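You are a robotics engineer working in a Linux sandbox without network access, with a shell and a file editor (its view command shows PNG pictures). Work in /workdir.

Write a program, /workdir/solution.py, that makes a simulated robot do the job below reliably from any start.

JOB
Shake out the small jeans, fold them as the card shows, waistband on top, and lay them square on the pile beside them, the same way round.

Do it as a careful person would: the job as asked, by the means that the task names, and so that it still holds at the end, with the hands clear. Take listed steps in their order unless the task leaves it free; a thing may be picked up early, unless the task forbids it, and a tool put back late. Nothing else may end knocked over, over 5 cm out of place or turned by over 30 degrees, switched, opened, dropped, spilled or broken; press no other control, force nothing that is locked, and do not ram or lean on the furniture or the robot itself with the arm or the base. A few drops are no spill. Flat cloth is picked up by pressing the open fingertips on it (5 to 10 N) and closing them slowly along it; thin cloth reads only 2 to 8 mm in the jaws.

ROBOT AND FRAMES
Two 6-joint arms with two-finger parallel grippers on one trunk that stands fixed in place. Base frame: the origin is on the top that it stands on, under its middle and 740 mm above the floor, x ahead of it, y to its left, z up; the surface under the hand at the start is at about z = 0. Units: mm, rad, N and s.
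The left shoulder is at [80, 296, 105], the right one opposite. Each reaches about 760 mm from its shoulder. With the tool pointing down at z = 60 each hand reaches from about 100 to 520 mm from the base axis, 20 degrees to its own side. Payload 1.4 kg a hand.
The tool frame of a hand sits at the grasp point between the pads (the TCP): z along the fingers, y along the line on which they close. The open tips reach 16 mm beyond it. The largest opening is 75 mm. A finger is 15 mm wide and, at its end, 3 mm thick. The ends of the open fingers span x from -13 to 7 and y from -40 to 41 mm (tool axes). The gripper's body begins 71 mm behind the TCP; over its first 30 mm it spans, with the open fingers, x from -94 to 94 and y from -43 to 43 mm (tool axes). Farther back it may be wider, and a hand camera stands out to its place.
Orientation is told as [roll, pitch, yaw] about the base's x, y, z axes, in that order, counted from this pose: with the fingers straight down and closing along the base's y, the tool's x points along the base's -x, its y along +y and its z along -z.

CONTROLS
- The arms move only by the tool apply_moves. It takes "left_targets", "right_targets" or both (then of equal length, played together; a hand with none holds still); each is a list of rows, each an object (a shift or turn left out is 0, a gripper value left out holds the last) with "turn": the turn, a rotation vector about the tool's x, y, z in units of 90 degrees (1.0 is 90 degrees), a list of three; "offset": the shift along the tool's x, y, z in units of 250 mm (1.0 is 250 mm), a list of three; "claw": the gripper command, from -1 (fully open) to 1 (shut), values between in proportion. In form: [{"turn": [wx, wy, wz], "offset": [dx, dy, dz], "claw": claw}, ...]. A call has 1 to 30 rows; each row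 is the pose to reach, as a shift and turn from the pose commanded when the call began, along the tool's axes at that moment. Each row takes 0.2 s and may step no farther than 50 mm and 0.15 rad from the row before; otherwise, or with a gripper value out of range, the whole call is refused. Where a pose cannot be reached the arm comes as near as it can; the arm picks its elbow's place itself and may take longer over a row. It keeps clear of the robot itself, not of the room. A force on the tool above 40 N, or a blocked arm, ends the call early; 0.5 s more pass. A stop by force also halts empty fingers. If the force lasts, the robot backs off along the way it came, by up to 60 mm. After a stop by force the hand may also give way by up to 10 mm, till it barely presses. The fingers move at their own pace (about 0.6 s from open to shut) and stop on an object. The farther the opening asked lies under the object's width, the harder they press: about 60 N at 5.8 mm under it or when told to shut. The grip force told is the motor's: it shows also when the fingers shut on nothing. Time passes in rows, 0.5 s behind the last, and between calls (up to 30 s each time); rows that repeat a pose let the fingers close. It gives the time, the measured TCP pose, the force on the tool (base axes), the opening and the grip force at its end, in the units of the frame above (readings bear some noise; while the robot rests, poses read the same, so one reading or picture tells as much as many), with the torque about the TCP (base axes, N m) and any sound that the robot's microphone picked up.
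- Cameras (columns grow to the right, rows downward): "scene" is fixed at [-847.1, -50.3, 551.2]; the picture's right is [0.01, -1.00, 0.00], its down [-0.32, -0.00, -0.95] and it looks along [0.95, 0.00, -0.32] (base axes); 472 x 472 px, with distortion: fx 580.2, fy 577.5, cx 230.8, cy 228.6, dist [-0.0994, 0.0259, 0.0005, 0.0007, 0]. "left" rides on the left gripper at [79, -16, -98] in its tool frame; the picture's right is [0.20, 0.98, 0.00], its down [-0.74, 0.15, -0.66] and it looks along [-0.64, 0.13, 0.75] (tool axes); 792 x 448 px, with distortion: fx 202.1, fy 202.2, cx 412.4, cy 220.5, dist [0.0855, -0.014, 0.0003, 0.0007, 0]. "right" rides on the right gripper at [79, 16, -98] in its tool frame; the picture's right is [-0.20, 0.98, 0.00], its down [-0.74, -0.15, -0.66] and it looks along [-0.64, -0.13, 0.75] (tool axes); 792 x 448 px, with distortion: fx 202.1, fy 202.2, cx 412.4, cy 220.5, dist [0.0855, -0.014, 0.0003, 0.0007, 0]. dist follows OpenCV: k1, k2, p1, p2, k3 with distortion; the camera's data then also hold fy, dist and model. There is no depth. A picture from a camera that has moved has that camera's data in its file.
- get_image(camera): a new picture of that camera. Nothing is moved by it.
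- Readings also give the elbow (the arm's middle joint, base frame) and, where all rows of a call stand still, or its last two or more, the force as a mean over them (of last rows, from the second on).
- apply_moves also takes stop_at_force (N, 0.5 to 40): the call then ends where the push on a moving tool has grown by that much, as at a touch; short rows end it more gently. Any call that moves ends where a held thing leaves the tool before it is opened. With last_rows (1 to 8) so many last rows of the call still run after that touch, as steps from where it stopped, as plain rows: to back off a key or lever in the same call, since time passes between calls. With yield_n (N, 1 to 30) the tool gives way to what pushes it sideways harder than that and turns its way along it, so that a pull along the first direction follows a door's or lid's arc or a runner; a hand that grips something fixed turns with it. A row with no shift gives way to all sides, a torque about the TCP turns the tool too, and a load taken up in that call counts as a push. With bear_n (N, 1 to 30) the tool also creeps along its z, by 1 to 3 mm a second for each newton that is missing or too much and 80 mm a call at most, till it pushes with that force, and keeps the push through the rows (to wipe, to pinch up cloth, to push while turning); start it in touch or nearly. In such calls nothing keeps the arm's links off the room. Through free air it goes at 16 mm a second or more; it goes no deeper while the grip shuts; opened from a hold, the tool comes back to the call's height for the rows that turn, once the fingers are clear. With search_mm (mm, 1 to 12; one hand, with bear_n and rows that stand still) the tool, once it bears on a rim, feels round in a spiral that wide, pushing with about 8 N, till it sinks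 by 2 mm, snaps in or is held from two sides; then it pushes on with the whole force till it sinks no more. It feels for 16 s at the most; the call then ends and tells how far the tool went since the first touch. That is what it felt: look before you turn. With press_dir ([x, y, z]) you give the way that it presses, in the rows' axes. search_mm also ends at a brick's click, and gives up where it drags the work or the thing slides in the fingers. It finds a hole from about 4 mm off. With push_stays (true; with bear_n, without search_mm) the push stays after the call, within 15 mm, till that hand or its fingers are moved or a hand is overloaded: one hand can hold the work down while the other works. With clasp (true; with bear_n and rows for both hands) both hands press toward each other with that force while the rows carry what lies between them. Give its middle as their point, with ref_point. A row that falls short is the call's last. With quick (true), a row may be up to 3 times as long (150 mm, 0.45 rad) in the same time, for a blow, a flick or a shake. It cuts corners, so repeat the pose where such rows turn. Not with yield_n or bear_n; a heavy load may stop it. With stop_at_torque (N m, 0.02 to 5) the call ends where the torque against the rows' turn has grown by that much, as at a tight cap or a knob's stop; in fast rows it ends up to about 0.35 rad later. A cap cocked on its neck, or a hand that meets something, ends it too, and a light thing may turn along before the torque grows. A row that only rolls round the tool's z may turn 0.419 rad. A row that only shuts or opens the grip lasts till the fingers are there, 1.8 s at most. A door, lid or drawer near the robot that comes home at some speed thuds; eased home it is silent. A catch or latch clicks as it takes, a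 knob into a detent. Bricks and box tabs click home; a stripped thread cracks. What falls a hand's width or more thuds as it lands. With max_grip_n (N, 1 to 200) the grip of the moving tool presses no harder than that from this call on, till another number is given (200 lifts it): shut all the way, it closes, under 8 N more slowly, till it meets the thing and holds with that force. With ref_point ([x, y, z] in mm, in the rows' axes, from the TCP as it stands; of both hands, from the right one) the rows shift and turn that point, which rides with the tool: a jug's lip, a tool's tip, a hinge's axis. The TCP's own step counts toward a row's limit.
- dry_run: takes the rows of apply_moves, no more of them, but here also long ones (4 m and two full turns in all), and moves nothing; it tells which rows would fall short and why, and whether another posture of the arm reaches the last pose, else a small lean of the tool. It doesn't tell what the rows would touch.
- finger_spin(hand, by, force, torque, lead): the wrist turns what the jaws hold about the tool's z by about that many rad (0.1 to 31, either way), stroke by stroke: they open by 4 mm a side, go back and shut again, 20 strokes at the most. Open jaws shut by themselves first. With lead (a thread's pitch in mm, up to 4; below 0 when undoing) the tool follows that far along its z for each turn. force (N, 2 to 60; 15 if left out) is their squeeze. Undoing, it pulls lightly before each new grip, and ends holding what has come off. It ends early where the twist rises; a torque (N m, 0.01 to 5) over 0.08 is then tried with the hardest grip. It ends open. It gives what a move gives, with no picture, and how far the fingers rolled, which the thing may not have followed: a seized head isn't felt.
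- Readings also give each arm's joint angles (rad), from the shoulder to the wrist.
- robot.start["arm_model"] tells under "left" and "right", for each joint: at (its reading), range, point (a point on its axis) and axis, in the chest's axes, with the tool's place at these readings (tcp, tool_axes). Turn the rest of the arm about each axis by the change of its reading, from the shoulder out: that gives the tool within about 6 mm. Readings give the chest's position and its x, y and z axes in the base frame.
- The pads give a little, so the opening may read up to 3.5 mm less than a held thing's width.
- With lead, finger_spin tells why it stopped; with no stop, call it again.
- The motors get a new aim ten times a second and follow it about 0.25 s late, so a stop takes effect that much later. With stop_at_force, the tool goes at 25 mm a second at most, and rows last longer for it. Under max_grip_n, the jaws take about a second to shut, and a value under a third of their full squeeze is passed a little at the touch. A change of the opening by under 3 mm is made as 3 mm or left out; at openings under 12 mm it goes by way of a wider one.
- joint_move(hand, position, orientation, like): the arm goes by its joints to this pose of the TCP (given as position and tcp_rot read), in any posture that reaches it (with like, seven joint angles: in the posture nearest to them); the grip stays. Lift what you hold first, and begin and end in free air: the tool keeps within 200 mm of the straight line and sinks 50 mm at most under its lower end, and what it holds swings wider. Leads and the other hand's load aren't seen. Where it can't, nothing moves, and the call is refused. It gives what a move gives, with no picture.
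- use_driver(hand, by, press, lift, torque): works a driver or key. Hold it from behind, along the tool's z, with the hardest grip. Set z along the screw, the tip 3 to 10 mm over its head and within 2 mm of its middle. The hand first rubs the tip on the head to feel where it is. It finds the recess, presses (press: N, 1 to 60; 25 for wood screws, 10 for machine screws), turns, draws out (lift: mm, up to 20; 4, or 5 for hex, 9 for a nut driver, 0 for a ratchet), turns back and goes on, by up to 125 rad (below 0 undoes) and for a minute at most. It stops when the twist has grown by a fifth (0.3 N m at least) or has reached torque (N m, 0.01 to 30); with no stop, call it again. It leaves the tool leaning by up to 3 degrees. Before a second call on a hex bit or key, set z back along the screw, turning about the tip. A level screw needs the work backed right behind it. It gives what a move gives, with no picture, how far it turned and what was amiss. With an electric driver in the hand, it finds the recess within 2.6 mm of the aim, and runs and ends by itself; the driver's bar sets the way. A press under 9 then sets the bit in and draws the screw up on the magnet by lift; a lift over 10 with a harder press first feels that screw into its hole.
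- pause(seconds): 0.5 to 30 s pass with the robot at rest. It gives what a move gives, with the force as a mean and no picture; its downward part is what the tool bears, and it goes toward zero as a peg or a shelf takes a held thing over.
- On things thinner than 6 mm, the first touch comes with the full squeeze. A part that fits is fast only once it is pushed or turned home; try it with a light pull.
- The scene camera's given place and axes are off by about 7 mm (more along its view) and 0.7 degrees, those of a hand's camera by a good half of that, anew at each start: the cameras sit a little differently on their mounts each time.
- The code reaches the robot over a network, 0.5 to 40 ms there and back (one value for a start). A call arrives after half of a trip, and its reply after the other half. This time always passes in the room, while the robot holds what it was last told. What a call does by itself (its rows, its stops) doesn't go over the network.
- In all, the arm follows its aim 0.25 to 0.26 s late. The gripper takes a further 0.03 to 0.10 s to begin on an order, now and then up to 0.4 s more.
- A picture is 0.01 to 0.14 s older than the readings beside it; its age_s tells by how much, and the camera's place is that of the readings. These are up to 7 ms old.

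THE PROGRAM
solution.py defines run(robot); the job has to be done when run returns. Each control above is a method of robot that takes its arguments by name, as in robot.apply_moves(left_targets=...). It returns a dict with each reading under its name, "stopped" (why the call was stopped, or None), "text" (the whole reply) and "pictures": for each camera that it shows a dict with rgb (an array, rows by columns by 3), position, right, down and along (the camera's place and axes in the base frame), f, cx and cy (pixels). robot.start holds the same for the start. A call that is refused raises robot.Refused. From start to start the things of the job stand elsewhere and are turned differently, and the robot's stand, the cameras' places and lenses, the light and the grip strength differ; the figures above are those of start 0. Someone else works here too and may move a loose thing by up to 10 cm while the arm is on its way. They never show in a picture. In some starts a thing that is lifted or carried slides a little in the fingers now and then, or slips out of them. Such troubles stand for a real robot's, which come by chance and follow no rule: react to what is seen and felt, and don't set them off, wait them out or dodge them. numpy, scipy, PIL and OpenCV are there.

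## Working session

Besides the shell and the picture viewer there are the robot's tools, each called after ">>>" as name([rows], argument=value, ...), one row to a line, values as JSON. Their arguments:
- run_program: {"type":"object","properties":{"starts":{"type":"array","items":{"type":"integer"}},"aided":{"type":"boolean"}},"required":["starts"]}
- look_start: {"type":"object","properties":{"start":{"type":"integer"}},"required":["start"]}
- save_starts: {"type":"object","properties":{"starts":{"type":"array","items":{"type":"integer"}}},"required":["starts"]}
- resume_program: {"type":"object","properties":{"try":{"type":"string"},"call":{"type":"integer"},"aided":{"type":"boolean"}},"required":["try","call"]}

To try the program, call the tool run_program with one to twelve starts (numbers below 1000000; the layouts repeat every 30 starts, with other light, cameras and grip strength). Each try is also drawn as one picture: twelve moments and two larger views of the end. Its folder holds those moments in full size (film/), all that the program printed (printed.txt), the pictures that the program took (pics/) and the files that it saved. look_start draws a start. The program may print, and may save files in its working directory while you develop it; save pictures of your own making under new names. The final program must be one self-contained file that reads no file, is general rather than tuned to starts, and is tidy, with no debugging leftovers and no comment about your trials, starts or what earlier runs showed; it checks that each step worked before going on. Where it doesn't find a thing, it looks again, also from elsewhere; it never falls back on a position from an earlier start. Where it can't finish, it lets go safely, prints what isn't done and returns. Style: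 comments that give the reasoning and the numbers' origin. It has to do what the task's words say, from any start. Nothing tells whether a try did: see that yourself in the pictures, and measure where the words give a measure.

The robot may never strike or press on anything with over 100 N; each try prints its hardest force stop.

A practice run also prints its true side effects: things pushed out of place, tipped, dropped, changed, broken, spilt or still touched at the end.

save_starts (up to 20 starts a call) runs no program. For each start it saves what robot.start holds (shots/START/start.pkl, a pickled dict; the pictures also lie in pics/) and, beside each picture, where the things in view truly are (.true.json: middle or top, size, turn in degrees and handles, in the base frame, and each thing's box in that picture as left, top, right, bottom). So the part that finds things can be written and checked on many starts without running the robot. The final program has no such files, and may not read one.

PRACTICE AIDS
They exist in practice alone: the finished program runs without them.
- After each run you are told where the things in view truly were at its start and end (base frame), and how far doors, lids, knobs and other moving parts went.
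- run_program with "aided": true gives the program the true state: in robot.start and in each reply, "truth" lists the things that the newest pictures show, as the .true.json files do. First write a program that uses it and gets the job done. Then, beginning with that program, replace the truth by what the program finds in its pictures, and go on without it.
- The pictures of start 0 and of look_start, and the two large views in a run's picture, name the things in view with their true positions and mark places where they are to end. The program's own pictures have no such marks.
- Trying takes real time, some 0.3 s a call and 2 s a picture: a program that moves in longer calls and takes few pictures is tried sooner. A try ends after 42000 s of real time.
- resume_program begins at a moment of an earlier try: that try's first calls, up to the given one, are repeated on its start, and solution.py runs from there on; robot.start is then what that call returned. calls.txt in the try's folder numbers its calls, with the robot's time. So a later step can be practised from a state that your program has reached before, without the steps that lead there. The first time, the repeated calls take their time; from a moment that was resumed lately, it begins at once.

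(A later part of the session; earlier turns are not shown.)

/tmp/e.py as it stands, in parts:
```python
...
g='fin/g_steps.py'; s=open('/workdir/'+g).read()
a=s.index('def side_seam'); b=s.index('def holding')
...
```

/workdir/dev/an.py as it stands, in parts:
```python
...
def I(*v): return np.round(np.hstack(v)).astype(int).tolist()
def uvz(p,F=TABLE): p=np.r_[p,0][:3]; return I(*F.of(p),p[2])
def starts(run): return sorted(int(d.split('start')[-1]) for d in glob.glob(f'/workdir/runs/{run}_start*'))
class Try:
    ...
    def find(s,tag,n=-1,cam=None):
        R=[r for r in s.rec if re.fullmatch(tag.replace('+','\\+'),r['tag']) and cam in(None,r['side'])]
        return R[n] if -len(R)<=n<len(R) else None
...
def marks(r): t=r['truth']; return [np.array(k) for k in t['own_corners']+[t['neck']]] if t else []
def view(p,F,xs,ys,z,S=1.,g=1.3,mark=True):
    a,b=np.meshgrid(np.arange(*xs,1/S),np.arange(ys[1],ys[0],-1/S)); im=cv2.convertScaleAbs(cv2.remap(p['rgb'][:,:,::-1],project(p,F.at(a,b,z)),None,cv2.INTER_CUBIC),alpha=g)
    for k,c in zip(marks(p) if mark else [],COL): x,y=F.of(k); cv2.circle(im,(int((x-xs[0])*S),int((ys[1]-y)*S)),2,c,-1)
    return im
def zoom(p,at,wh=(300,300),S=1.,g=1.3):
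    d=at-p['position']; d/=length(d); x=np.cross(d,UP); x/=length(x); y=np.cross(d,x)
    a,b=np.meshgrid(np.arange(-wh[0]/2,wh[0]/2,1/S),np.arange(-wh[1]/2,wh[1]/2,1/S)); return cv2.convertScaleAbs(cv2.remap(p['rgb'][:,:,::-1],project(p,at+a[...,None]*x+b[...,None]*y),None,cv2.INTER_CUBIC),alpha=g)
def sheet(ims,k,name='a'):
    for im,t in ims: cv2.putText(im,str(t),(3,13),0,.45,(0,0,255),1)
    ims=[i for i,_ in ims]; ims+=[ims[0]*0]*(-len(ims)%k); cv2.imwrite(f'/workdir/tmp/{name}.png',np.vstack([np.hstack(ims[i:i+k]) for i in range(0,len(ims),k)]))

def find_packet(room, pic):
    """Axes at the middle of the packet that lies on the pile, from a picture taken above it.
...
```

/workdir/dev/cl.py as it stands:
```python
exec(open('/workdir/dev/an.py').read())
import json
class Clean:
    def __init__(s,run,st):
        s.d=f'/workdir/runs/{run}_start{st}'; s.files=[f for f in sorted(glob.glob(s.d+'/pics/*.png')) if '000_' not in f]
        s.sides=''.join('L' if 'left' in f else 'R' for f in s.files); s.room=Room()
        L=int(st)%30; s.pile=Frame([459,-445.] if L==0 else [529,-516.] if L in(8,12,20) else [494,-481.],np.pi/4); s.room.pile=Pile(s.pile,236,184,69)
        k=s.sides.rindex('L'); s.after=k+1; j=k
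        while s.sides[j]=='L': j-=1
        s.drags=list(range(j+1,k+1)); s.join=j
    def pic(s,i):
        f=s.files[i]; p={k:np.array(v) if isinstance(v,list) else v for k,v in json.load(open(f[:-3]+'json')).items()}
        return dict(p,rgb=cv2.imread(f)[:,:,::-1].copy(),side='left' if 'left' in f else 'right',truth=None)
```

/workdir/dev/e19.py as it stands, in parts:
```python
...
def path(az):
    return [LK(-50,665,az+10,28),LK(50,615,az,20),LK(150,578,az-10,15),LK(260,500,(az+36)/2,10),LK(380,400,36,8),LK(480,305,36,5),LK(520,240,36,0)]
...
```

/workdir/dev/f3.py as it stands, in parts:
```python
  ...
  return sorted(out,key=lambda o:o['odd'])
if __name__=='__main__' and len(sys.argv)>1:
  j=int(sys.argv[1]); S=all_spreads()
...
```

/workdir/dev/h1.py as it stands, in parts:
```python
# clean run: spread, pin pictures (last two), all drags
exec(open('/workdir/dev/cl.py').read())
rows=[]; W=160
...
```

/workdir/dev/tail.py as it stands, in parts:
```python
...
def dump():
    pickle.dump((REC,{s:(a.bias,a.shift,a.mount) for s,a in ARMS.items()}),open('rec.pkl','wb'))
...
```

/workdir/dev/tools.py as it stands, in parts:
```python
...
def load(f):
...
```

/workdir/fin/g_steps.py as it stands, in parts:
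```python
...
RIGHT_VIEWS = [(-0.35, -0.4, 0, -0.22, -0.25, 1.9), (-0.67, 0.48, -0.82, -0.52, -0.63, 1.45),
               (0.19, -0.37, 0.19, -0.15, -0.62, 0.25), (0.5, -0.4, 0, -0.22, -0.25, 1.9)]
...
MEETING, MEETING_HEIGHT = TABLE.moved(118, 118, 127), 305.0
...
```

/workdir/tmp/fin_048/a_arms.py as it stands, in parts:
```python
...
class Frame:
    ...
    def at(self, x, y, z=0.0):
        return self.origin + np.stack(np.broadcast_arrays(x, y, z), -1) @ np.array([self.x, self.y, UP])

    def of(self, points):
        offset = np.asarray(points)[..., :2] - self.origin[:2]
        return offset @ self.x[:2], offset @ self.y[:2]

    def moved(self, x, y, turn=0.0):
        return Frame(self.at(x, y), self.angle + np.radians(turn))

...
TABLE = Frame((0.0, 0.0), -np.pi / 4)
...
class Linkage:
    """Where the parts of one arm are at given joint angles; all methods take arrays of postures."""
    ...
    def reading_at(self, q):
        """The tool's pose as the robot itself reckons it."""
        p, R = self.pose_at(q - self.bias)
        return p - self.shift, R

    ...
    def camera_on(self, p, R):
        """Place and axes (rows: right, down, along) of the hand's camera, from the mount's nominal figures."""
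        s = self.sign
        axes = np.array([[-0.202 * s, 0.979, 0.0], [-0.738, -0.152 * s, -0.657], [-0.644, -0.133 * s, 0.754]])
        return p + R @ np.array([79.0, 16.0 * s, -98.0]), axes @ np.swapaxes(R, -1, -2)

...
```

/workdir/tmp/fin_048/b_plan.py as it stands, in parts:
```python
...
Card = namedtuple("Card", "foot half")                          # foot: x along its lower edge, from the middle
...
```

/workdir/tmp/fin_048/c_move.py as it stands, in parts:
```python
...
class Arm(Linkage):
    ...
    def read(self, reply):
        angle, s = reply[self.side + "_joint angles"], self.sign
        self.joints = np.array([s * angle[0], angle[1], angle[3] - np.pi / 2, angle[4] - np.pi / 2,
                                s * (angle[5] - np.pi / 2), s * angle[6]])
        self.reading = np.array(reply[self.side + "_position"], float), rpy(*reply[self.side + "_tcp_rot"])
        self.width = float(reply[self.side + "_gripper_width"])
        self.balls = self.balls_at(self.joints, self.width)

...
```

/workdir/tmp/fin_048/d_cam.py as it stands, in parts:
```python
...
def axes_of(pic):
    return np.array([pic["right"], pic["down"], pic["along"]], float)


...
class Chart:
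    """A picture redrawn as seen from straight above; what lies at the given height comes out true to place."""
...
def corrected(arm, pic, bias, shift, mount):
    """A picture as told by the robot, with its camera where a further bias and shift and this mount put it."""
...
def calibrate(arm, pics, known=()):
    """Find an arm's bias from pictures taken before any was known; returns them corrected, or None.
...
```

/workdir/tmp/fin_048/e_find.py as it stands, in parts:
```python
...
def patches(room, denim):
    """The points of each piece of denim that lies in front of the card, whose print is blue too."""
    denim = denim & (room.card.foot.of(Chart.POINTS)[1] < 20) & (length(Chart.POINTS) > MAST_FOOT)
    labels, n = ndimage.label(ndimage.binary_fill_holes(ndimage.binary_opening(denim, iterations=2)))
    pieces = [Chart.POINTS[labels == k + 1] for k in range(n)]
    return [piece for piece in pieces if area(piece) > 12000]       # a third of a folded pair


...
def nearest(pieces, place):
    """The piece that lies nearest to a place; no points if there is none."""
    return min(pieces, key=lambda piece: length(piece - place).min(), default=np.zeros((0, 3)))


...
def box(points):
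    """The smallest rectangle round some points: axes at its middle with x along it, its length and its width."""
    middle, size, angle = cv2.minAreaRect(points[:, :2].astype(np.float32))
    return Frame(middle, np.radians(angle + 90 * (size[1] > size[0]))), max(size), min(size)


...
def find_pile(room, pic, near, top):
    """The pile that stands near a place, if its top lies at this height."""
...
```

```bash
cd /workdir; head -c 600 runs/048_start1500/calls.txt; echo; cat runs/048_start1500/pics/000_right.json; echo; cat > dev/h3.py <<'E'
# clean run: calibrated end view with the pile's true outline; sizes and edge offsets
exec(open('/workdir/dev/cl.py').read())
def joints_of(a,p,q0):
    f=lambda q:np.r_[a.camera_on(*a.reading_at(q))[0]-p['position'],200*(a.camera_on(*a.reading_at(q))[1]-axes_of(p)).ravel()]
    return least_squares(f,q0).x
def cal(T):
    fn=T.d.replace('runs/','tmp/cal_')+'.pkl'; a=Linkage('right')
    if os.path.exists(fn): a.bias,a.shift,a.mount,a.cast=pickle.load(open(fn,'rb')); return a
    f=T.d+'/pics/000_right.png'; p0={k:np.array(v) if isinstance(v,list) else v for k,v in json.load(open(f[:-3]+'json')).items()}; p0=dict(p0,rgb=cv2.imread(f)[:,:,::-1].copy(),side='right')
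    P=[p0]+[T.pic(i) for i in range(4)]
    for p,q in zip(P,[np.array([0,.4,-.3,-.14,0,0])]+RIGHT_VIEWS): p['joints']=joints_of(a,p,np.array(q))
    calibrate(a,P); pickle.dump((a.bias,a.shift,a.mount,a.cast),open(fn,'wb')); return a
def true_pic(T,a,i):
    p=T.pic(i); p['joints']=joints_of(a,p,np.array(RIGHT_VIEWS[1])); return dict(corrected(a,p,0.,0.,a.mount),cast=a.cast)
if __name__=='__main__':
  run=sys.argv[1]; ims=[]; S=1.4
  for st in sys.argv[2:] or starts(run):
    T=Clean(run,st); a=cal(T); T.room.card=Card(TABLE.moved(380,400),230.); T.room.pile=None
    pile=find_pile(T.room,true_pic(T,a,T.after),T.pile.origin,69.); T.room.pile=pile; p=true_pic(T,a,-1)
    pts=nearest(patches(T.room,Chart(p,100.).denim),pile.middle.origin); x,y=pile.middle.of(pts); F=find_packet(T.room,p)
    print(st,'pile',I(*T.pile.of(pile.middle.origin),np.degrees(pile.middle.angle-T.pile.angle),pile.length,pile.width),'packet x',I(np.percentile(x,[.2,99.8])),'y',I(np.percentile(y,[.2,99.8])),'box',I(box(pts)[1:]),'turn',I(np.degrees(F.angle-pile.middle.angle)))
    im=view(p,pile.middle.moved(0,0,180),(-165,165),(-130,130),100,S)
    for g,c in((0,(0,255,0)),(25,(0,0,255))): cv2.rectangle(im,(int((165-120-g)*S),int((130-93-g)*S)),(int((165+120+g)*S),int((130+93+g)*S)),c,1)
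    cv2.rectangle(im,(int((165-95)*S),int((130-68)*S)),(int((165+95)*S),int((130+68)*S)),(0,0,255),1)
    ims.append((im,st))
  sheet(ims,4)
E
python3 dev/h3.py 048
```

```text
1 2.1 s apply_moves
2 6.1 s apply_moves
3 6.1 s get_image
4 8.0 s apply_moves
5 8.1 s get_image
6 11.2 s apply_moves
7 11.2 s get_image
8 13.8 s apply_moves
9 13.8 s get_image
10 17.7 s apply_moves
11 20.4 s apply_moves
12 20.4 s get_image
13 21.9 s apply_moves
14 21.9 s get_image
15 24.9 s apply_moves
16 24.9 s get_image
17 29.1 s apply_moves
18 29.1 s get_image
19 36.0 s apply_moves
20 39.7 s apply_moves
21 39.7 s get_image
22 43.0 s apply_moves
23 43.0 s get_image
24 44.2 s apply_moves
25 45.1 s apply_moves
26 46.3 s apply_moves
27 49.0 s apply_moves
28 53.1 s apply_moves
29 54.5 s apply_mo
{"position": [319.6, -281.1, 223.0], "right": [0.2022, 0.9794, 0.0006], "down": [0.7568, -0.1566, 0.6346], "along": [0.6216, -0.1279, -0.7729], "f": 202.1, "cx": 412.4, "cy": 220.5, "fy": 202.2, "dist": [0.0855, -0.014, 0.0003, 0.0007, 0], "model": "radial", "age_s": 0.088}
1500 pile [0, 0, 0, 240, 186] packet x [-112, 130] y [-79, 87] box [245, 171] turn [-3]
1531 pile [-3, 0, 0, 240, 186] packet x [-122, 124] y [-81, 89] box [250, 172] turn [3]
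1562 pile [-1, -1, 0, 240, 188] packet x [-124, 134] y [-82, 90] box [260, 179] turn [1]
1593 pile [-3, -1, 0, 240, 188] packet x [-120, 114] y [-80, 88] box [236, 172] turn [2]
1624 pile [-2, -3, 0, 238, 188] packet x [-123, 125] y [-88, 90] box [248, 183] turn [4]
1655 pile [-10, 1, -2, 238, 186] packet x [-123, 116] y [-81, 91] box [240, 176] turn [2]
1686 pile [-2, -1, 0, 242, 188] packet x [-123, 133] y [-90, 88] box [250, 185] turn [4]
1717 pile [-3, -1, 0, 236, 184] packet x [-118, 124] y [-88, 86] box [239, 180] turn [4]
1748 pile [-8, 1, 0, 238, 188] packet x [-135, 111] y [-82, 94] box [246, 182] turn [3]
1779 pile [-2, -2, 0, 242, 190] packet x [-113, 141] y [-87, 101] box [256, 194] turn [1]
1810 pile [-1, -2, 0, 240, 186] packet x [-120, 126] y [-87, 87] box [243, 180] turn [4]
1841 pile [-2, -3, -1, 240, 188] packet x [-114, 132] y [-98, 91] box [243, 190] turn [6]
```

View /workdir/tmp/a.png

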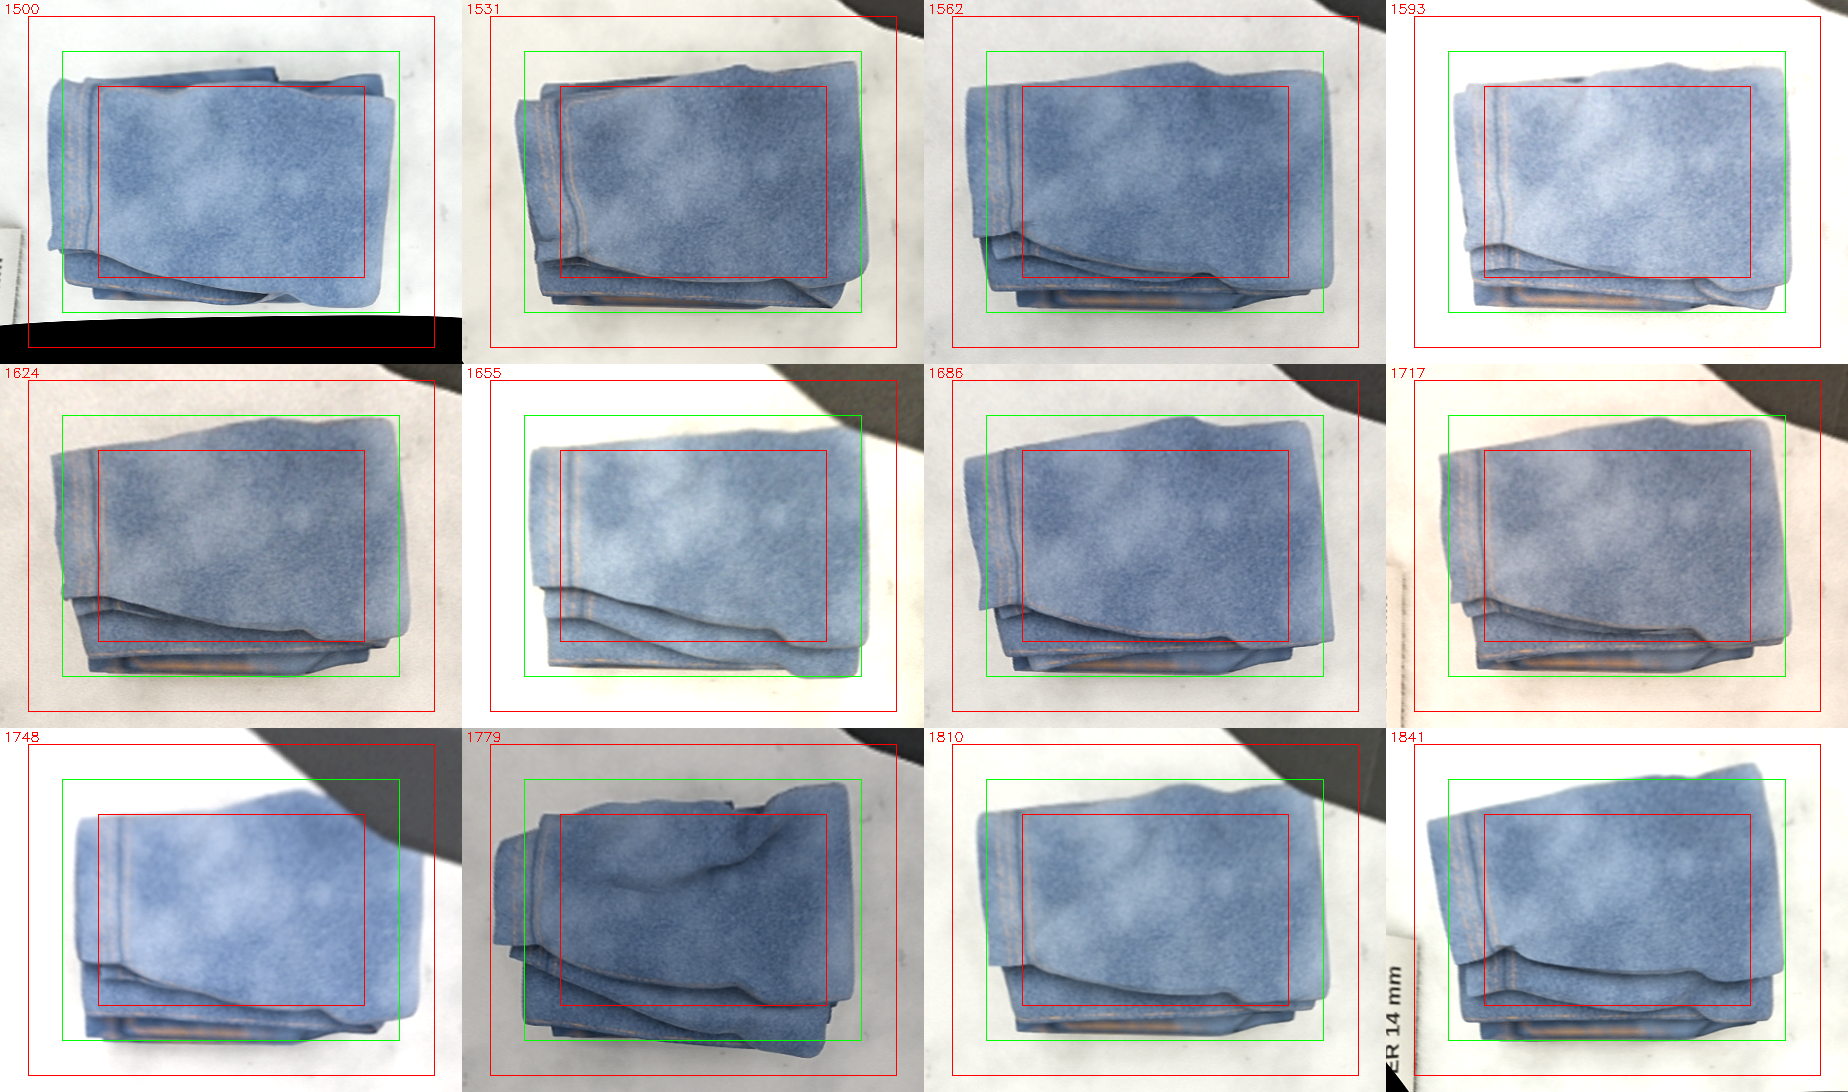

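```bash
cd /workdir; ls runs/048_start1779/film; sed -n 30,110p runs/048_start1779/calls.txt | awk '{printf "%s:%s%s ", $1,$2,($4=="get_image"?"*":"")}'; echo; python3 - <<'E'
import cv2,glob,numpy as np
fs=sorted(glob.glob('/workdir/runs/048_start1779/film/*.png'))[3:11]
ims=[cv2.imread(f) for f in fs]; print(ims[0].shape)
ims=[cv2.resize(i[:,60:412],(352,472)) for i in ims]
cv2.imwrite('/workdir/tmp/a.png',np.vstack([np.hstack(ims[:4]),np.hstack(ims[4:])]))
E
cat dev/b7.py; ls dev
```

```text
00_0s.png
01_17s.png
02_42s.png
03_67s.png
04_88s.png
05_108s.png
06_128s.png
07_155s.png
08_183s.png
09_233s.png
10_277s.png
11_314s.png
30:56.2 31:57.5 32:61.6 33:61.6* 34:65.3 35:65.3* 36:66.4 37:67.4 38:68.5 39:70.4 40:74.1 41:76.7 42:81.4 43:84.3 44:84.3* 45:86.1 46:86.1* 47:87.7 48:87.7* 49:88.6 50:88.6* 51:90.5 52:91.6 53:91.6* 54:93.5 55:94.6 56:94.6* 57:96.7 58:98.6 59:100.0 60:102.0 61:107.6 62:109.3 63:113.2 64:114.1 65:115.0 66:118.8 67:119.7 68:121.5 69:122.8 70:124.6 71:126.8 72:127.9 73:129.7 74:131.3 75:136.8 76:138.7 77:140.2 78:143.3 79:146.0 80:148.5 81:150.0 82:154.5 83:156.4 84:156.4* 85:158.4 86:163.2 87:165.8 88:167.3 89:171.8 90:173.7 91:173.7* 92:175.8 93:180.4 94:183.0 95:184.7 96:189.2 97:191.1 98:191.1* 99:193.1 100:197.8 101:200.5 102:202.0 103:206.7 104:208.7 105:208.7* 106:210.7 107:215.2 108:217.8 109:219.4 110:224.0 
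(400, 640, 3)
# b7.py RUN/start...: join, hand-over and hang
exec(open('/workdir/dev/an.py').read())
ims=[]; W=220
for a in sys.argv[1:]:
    T=Try(*a.split('/')); band=MEETING
    R=lambda tag,n:cv2.convertScaleAbs(cv2.imread(T.find(tag,n,'right')['file'])[::-1,::-1][:,150:598],alpha=1.5)
    r=T.find('spread',-1,'left'); ims.append((zoom(T.pic(r),marks(r)[4],(330,330),W/330),a))
    ims.append((R('join_corners',-1),'over'))
    r=T.find('join_corners+f',-1,'left'); ims.append((zoom(T.pic(r),r['tip']-20*UP,(220,220),1),'joined'))
    ims.append((R('grip_flat+sq',0),'open')); ims.append((R('grip_flat+sq',1),'shut'))
    r=T.find('grip_flat+f',3,'left'); ims.append((zoom(T.pic(r),band.at(30,0,230),(240,240),W/240,1.6),'L'))
    r=T.find('draw_out+hang',0,'scene'); ims.append((zoom(T.pic(r),r['tip']-320*UP+TABLE.at(40,0),(680,680),W/680),'hang'))
sheet([(cv2.resize(i,(W,W)),t) for i,t in ims],7)
a1.py
a2.py
a3.py
a4.py
a5.py
a6.py
a7.py
a8.py
air.py
an.py
arm.py
b1.py
b2.py
b3.py
b4.py
b5.py
b6.py
b7.py
b8.py
b9.py
base.py
base_v1.py
c1.py
c10.py
c2.py
c3.py
c4.py
c5.py
c6.py
c7.py
c8.py
c9.py
cal.py
cl.py
crops.py
d1.py
d2.py
d3.py
d4.py
d5.py
d6.py
d7.py
d8.py
dbg.py
dry.sh
e1.py
e10.py
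e11.py
e12.py
e13.py
e14.py
e15.py
e16.py
e17.py
e18.py
e19.py
e2.py
e20.py
e3.py
e4.py
e5.py
e6.py
e7.py
e8.py
e9.py
ev.sh
f1.py
f2.py
f3.py
f4.py
f5.py
f6.py
f7.py
f8.py
f9.py
fake.py
fakesee.py
front.py
g1.py
g2.py
g3.py
g4.py
g5.py
g6.py
g7.py
g8.py
g_steps_v1.txt
grid.py
h0.py
h1.py
h2.py
h3.py
kin.py
kit.py
last.py
late.py
lay30.py
mid.py
mk.sh
mont.py
p1.py
p2.py
p3.py
p4.py
p5.py
p6.py
p7.py
plan.py
pv.py
q1.py
q2.py
q3.py
q4.py
q5.py
q6.py
q7.py
q8.py
r1.py
r2.py
r3.py
reg.py
reg2.py
see.py
sm.py
sub.py
tagpics.py
tail.py
tools.py
upright.py
v.py
view.py
vis.py
w1.py
w2.py
w3.py
w4.py
w5.py
w6.py
w7.py
x0.py
x1.py
x10.py
x11.py
x12.py
x13.py
x14.py
x15.py
x16.py
x17.py
x18.py
x19.py
x2.py
x3.py
x4.py
x5.py
x6.py
x7.py
x8.py
x9.py
y1.py
y10.py
y11.py
y2.py
y3.py
y4.py
y5.py
y6.py
y7.py
y8.py
y9.py
z1.py
z2.py
z3.py
z4.py
z5.py
z6.py
z7.py
z8.py
z9.py
zoom.py
```

View /workdir/tmp/a.png

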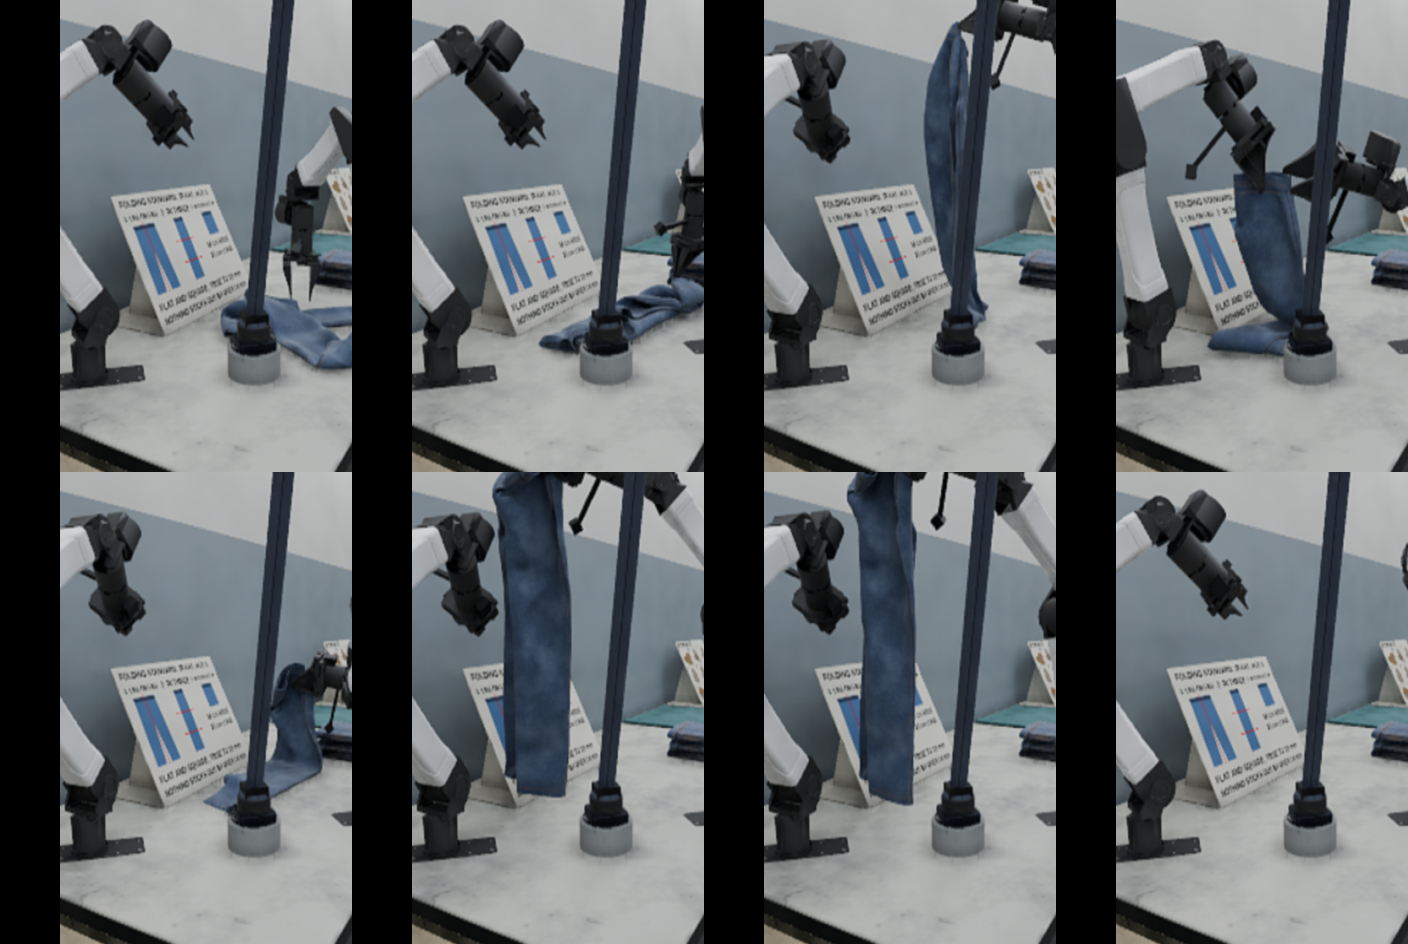

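```bash
cd /workdir; grep -l -i "resum" dev/*.py; ls runs | awk -F_ '{print $1}' | uniq -c | awk '$1==1{printf "%s ",$2}'; echo; cat fin/b_plan.py | sed -n 1,60p; cat dev/fake.py | head -40
```

```text
dev/dbg.py
dev/r1.py
dev/r2.py
dev/r3.py
003 004 005 013 014 015 016 017 
# ------------------------------------------------------------------ keeping clear
# The robot's own mast and bases, the wall and the card's shape, as the pictures show them.
MAST_FOOT, MAST_AXIS = 52.0, np.array([-0.34, 0.0, 0.94])       # radius of its foot; it leans back
BASE_BOX = np.array([45.0, 110.0, 85.0])                        # half extents of the space round an arm's base
LINK_MARGIN = np.r_[np.zeros(16), np.full(10, 35.0)]            # the robot keeps links this much farther apart
WALL = 480.0
CARD_HALF, CARD_DEPTH, CARD_TOP, CARD_LEAN = 210.0, 195.0, 265.0, np.radians(32)
FOLDED_LENGTH, FOLDED_WIDTH = 230.0, 160.0                      # as printed on the card

Card = namedtuple("Card", "foot half")                          # foot: x along its lower edge, from the middle
Pile = namedtuple("Pile", "middle length width top")            # middle: x towards the waistbands


class Room:
    """What the arms must keep off."""

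    def __init__(self):
        # Until the card is found, all the back of the table counts as taken.
        self.card, self.pile = Card(TABLE.moved(380, 160), 340.0), None

    def card_gap(self, p):
        (x, y), z = self.card.foot.of(p), p[..., 2]
        face = np.max([z * np.sin(CARD_LEAN) - y * np.cos(CARD_LEAN), y - CARD_DEPTH, z - CARD_TOP], 0)
        return np.hypot(np.maximum(face, 0), np.maximum(abs(x) - self.card.half, 0))

    def pile_gap(self, p):
        x, y = self.pile.middle.of(p)
        outside = np.stack([abs(x) - self.pile.length / 2, abs(y) - self.pile.width / 2, p[..., 2] - self.pile.top], -1)
        return length(np.maximum(outside, 0))

    def clearance(self, arm, q, opening, floor=None):
        """Least gap round an arm. Without a floor to stay above, the fingers may meet the table and the pile."""
        balls, radii = arm.balls_at(q, opening)

        def apart(part, centres, sizes):
            far = length(balls[..., part, None, :] - centres[..., None, :, :])
            return (far - sizes).min(-1) - radii[part]

        first = 4 if floor is None else 0
        free, outer, hand = slice(first, 16), slice(first, 20), slice(0, 13)
        on_mast = 40 * UP + np.maximum(balls @ MAST_AXIS - 40, 0)[..., None] * MAST_AXIS
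        outward = turn_about(2, q[..., 0])[..., 0]
        others, sizes = arm.other.balls
        gaps = [balls[..., free, 2] - radii[free] - (floor or 0.0),
                self.card_gap(balls) - radii - 12,                                  # its place is known to about 10 mm
                WALL - TABLE.of(balls)[1] - radii,
                # The robot judges by its readings, which may be 15 mm off the true place.
                length(balls - on_mast) - np.where(balls[..., 2] < 90 + radii, MAST_FOOT, 28) - radii - 18,
                length(np.maximum(abs(balls[..., hand, :] - arm.base) - BASE_BOX, 0)) - radii[hand],
                apart(hand, balls[..., 20:, :], radii[20:]),                        # hand and upper arm
                apart(slice(11, 12), balls[..., 16:19, :], radii[16:19]),           # camera and forearm
                apart(outer, others, sizes + LINK_MARGIN) - LINK_MARGIN[outer] - 8,
                # With the wrist near the axis of the arm's base, a small step of the tool would swing the whole arm.
                ((balls[..., 13, :] - arm.base) * outward).sum(-1, keepdims=True) - 75]
        if self.pile is not None:
            gaps.append(self.pile_gap(balls[..., free, :]) - radii[free] - 15)
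        return np.concatenate(gaps, -1).min(-1)


# ------------------------------------------------------------------ planning
# kinematic stand-in for the robot: checks that the program runs, no cloth
import sys,os,pickle,json,runpy,time,numpy as np
st=int(sys.argv[1]); d=f'/workdir/tmp/fake_start{st}'; os.makedirs(d,exist_ok=True); os.chdir(d)
G={'__name__':'solution'}; src=open('/workdir/solution.py').read().split('# ====')
exec(compile(src[0],'/workdir/solution.py','exec'),G); exec(open('/workdir/dev/fakesee.py').read(),G); exec(compile('\n'*src[0].count('\n')+'#'+src[1],'/workdir/solution.py','exec'),G)
OLD=runpy.run_path('/workdir/dev/base_v1.py')
class Fake:
    class Refused(Exception): pass
    def __init__(s):
        s.start=pickle.load(open(f'/workdir/shots/{st%30}/start.pkl','rb')); T={}
        for c in('scene','left','right'):
            for t in json.load(open(f'/workdir/shots/{st%30}/pics/000_{c}.true.json'))['things']: T[t['name'],t['centre'][2]]=t
        s.start['truth']=list(T.values()); s.s=dict(s.start)
    def apply_moves(s,quick=False,**k):
        s.s=dict(s.s); txt=''
        for side in('left','right'):
            rows=k.get(side+'_targets')
            if not rows: continue
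            p0=np.array(s.s[side+'_position']); R0=G['rpy'](*s.s[side+'_tcp_rot'])
            pp,RR=p0,R0; assert len(rows)<=30
            for i,r in enumerate(rows):
                p=p0+R0@np.array(r['offset'])*250; R=R0@G['rotmat'](np.array(r['turn'])*np.pi/2); q,m=OLD['ik'](side,p,R)
                if m<-0.02: txt+=f' reach {side} {i} {m:.2f}'
                k3=3 if quick else 1
                assert np.linalg.norm(p-pp)<=50*k3 and np.linalg.norm(G['rotvec'](RR.T@R))<=.15*k3,(i,np.linalg.norm(p-pp),np.linalg.norm(G['rotvec'](RR.T@R)))
                pp,RR=p,R
            g=1 if side=='right' else -1
            s.s[side+'_position']=p; s.s[side+'_tcp_rot']=G['Rotation'].from_matrix(R@G['TOOL_DOWN']).as_euler('xyz')
            s.s[side+'_joint angles']=[g*q[0],q[1],0,q[2]+np.pi/2,q[3]+np.pi/2,g*q[4]+np.pi/2,g*q[5]]; s.s[side+'_gripper_width']=max(G['fake_width'](),round(37.5*(1-r['claw'])))
            n=len(rows)
        s.s['t']=round(s.s['t']+n*.2+.5,1); s.s['text']=txt; return s.s
    def get_image(s,camera): return {'pictures':{camera:s.start['pictures'][camera]},'truth':s.start['truth']}
    def pause(s,seconds): return s.s
G['run'](Fake())
```

```bash
cd /workdir; cat > dev/h4.py <<'E'
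# corner offsets through the hand-over (dev runs): A-B in band axes (along, across, up)
exec(open('/workdir/dev/an.py').read())
for run in sys.argv[1:]:
  for st in starts(run):
    T=Try(run,st); out=[]
    i0=max(i for i,r in enumerate(T.rec) if r['tag']=='hoist+f')
    for r in T.rec[i0:]:
        if r['side']=='left' and r['tag'].startswith('grip_flat') and r['truth']:
            m=marks(r); d=m[3]-m[2]; out.append('%s%3d%4d%4d'%(r['tag'][10],d@MEETING.x,d@MEETING.y,d[2]))
    hg=T.find('draw_out+hang',0,'scene'); g=marks(hg)
    print('%4d'%st,' '.join(out[:1]+out[2:]),'| hang',I((g[3]-g[2])@hg['turn']),'hem dz',I(g[0][2]-g[1][2]),'w',hg['width'])
E
python3 dev/h4.py 046 047
```

```text
 119 f  9  11  -5 s 10  16   3 f 10  17   3 s 10  15   2 f  2  10 -24 | hang [13, 24, -2] hem dz [11] w 5.3
 126 f  4   7 -13 s  8  16  -4 f  7  18  -4 s 12  14  -4 f 12   8 -10 | hang [9, 13, 13] hem dz [-23] w 5.2
 134 f -4   1   1 s -6  23  -2 f -7  19  -3 s -5  13   1 f -4   9  -8 | hang [-1, 13, -2] hem dz [-29] w 4.3
 221 f -7  -3   9 s-18   7   3 f-18   8   2 s-16   1   3 f-15   5  -2 | hang [-7, 7, -13] hem dz [-25] w 4.4
 352 f 13  16  -8 s 10  22   2 f 11  23   1 s 13  14   2 f 14  12  -6 | hang [3, 10, 15] hem dz [-2] w 4.8
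 691 f -4  -1  -5 s -3  12  -6 f -3  11  -6 s -4   5  -4 f -2   3  -7 | hang [4, 7, -2] hem dz [-11] w 4.7
 797 f -1   2  -7 s  0  15  -5 f  0  21  -5 s  0   6  -4 f -3   1  -8 | hang [4, 7, -3] hem dz [-13] w 4.3
1020 f -1   2  -6 s  0  15  -4 f  2  22  -6 s  0  10  -7 f  1   4 -13 | hang [8, 12, 1] hem dz [-5] w 6.2
1206 f 10  10  -9 s 14  20   1 f 15  21   0 s 15  15   0 f 13  12 -13 | hang [8, 17, 15] hem dz [-6] w 4.9
1299 f -3   0  -3 s  0  22  -6 f  4  31  -8 s  4   8  -9 f  7   1 -11 | hang [10, 9, 6] hem dz [-8] w 5.2
1330 f -9  -5  -4 s -9  17  -8 f  0  36 -14 s  7  18 -14 f 12   6 -21 | hang [18, 18, 9] hem dz [-9] w 6.5
1361 f -3   1  -7 s  4  14  -6 f 10  26  -9 s  6  11 -10 f  9   1 -11 | hang [12, 7, 7] hem dz [-5] w 5.1
  48 f  9  11  -3 s 10  17   5 f 13  27   2 s  9  22  -1 f 12  13 -16 | hang [8, 20, 13] hem dz [-5] w 6.7
  86 f -2   1  -6 s  2  15  -4 f  7  29  -9 s  7  13 -12 f  9   4 -15 | hang [14, 13, 7] hem dz [-8] w 6.1
 119 f 15  15  -7 s 15  20   2 f 16  21   1 s 17  21   1 f 17  17 -14 | hang [8, 19, 19] hem dz [-4] w 5.0
 134 f -4   0  -4 s -4  17  -8 f -4  18  -9 s  0   6  -8 f  0  -1 -10 | hang [9, 5, -2] hem dz [-29] w 5.0
 165 f -1   1  -2 s  0  15  -2 f  0  15  -2 s  1  11  -1 f  0   8  -5 | hang [0, 9, 2] hem dz [-3] w 4.5
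 221 f -5  -1  -8 s -1  17  -7 f  2  31 -11 s  3   9  -8 f  4   2 -12 | hang [9, 8, 2] hem dz [-8] w 5.0
 287 f-13 -10   5 s-18  13   0 f-13  30  -2 s-15  -2  -2 f-14  -1  -4 | hang [-2, 3, -14] hem dz [-6] w 5.3
 294 f  2   5  -6 s  2  17  -4 f  4  19  -4 s  6  12  -5 f  8   7 -10 | hang [7, 12, 8] hem dz [4] w 5.0
 797 f  6  11  -7 s 12  14   0 f 11  16  -1 s  9  15  -1 f 10  10  -9 | hang [5, 14, 11] hem dz [-15] w 5.0
1403 f -3   0 -11 s  6  21 -11 f 16  34 -17 s 28  18 -19 f 31   1 -22 | hang [27, 14, 25] hem dz [-10] w 6.2
1444 f -4   0  -6 s -2  14  -4 f -2  16  -5 s  0  10  -3 f  2   6  -8 | hang [4, 11, 2] hem dz [-2] w 4.5
1475 f -6  -2   1 s -5  14  -2 f  3  32  -8 s  6  20 -11 f  7  10 -19 | hang [13, 20, 5] hem dz [-2] w 7.0
```

```bash
cd /workdir; cat > dev/h5.py <<'E'
exec(open('/workdir/dev/an.py').read())
ims=[]; W=260
for a in sys.argv[1:]:
    T=Try(*a.split('/')); band=MEETING
    R=lambda tag,n:cv2.convertScaleAbs(cv2.imread(T.find(tag,n,'right')['file'])[::-1,::-1][:,150:598],alpha=1.7)
    ims.append((R('grip_flat+sq',0),a)); ims.append((R('grip_flat+sq',1),'shut'))
    for tag,n in(('grip_flat+sq',0),('grip_flat+f',2),('grip_flat+sq',1)):
        r=T.find(tag,n,'left'); ims.append((zoom(T.pic(r),band.at(20,0,250),(260,260),1,1.7),tag[9:]))
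        m=marks(r); print(a,tag,'tip',uvz(r['tip'],band),'B',uvz(m[2],band),'A',uvz(m[3],band),'N',uvz(m[4],band))
    r=T.find('grip_flat+f',3,'left'); ims.append((zoom(T.pic(r),band.at(30,0,230),(260,260),1,1.6),'L'))
sheet([(cv2.resize(i,(W,W)),t) for i,t in ims],6)
E
python3 dev/h5.py 047/1403 047/1475 046/1330 047/134 047/165 047/1444
```

```text
047/1403 grip_flat+sq tip [-2, 1, 307] B [-1, -1, 316] A [5, 20, 305] N [111, -10, 306]
047/1403 grip_flat+f tip [40, 0, 265] B [-1, -3, 315] A [16, 31, 298] N [111, -10, 306]
047/1403 grip_flat+sq tip [43, -3, 265] B [-2, -7, 314] A [27, 11, 295] N [112, -8, 306]
047/1475 grip_flat+sq tip [0, 0, 305] B [-1, 10, 310] A [-6, 24, 308] N [105, 15, 304]
047/1475 grip_flat+f tip [42, 2, 265] B [-1, 7, 310] A [3, 40, 302] N [105, 14, 304]
047/1475 grip_flat+sq tip [43, 2, 263] B [-1, 6, 309] A [5, 26, 298] N [105, 15, 304]
046/1330 grip_flat+sq tip [-1, 2, 306] B [3, -1, 311] A [-6, 17, 303] N [103, -9, 308]
046/1330 grip_flat+f tip [41, 2, 263] B [3, -3, 311] A [3, 34, 297] N [103, -9, 307]
046/1330 grip_flat+sq tip [43, -1, 263] B [5, -5, 311] A [12, 14, 297] N [104, -8, 307]
047/134 grip_flat+sq tip [0, 0, 307] B [-1, -15, 318] A [-5, 2, 310] N [108, -8, 314]
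047/134 grip_flat+f tip [42, 1, 268] B [-1, -15, 318] A [-5, 3, 309] N [108, -8, 314]
047/134 grip_flat+sq tip [43, -3, 268] B [-4, -7, 317] A [-5, 0, 309] N [110, -4, 315]
047/165 grip_flat+sq tip [-1, 1, 304] B [-4, -15, 311] A [-4, 0, 309] N [84, -6, 302]
047/165 grip_flat+f tip [42, 1, 264] B [-4, -15, 311] A [-4, 0, 309] N [84, -6, 302]
047/165 grip_flat+sq tip [44, -2, 263] B [-6, -9, 309] A [-4, 2, 308] N [83, -5, 302]
047/1444 grip_flat+sq tip [1, -1, 304] B [-4, -11, 312] A [-6, 4, 308] N [90, -26, 307]
047/1444 grip_flat+f tip [41, 2, 262] B [-3, -12, 312] A [-6, 5, 307] N [90, -26, 307]
047/1444 grip_flat+sq tip [43, -2, 263] B [-4, -8, 309] A [-4, 2, 306] N [93, -22, 305]
```

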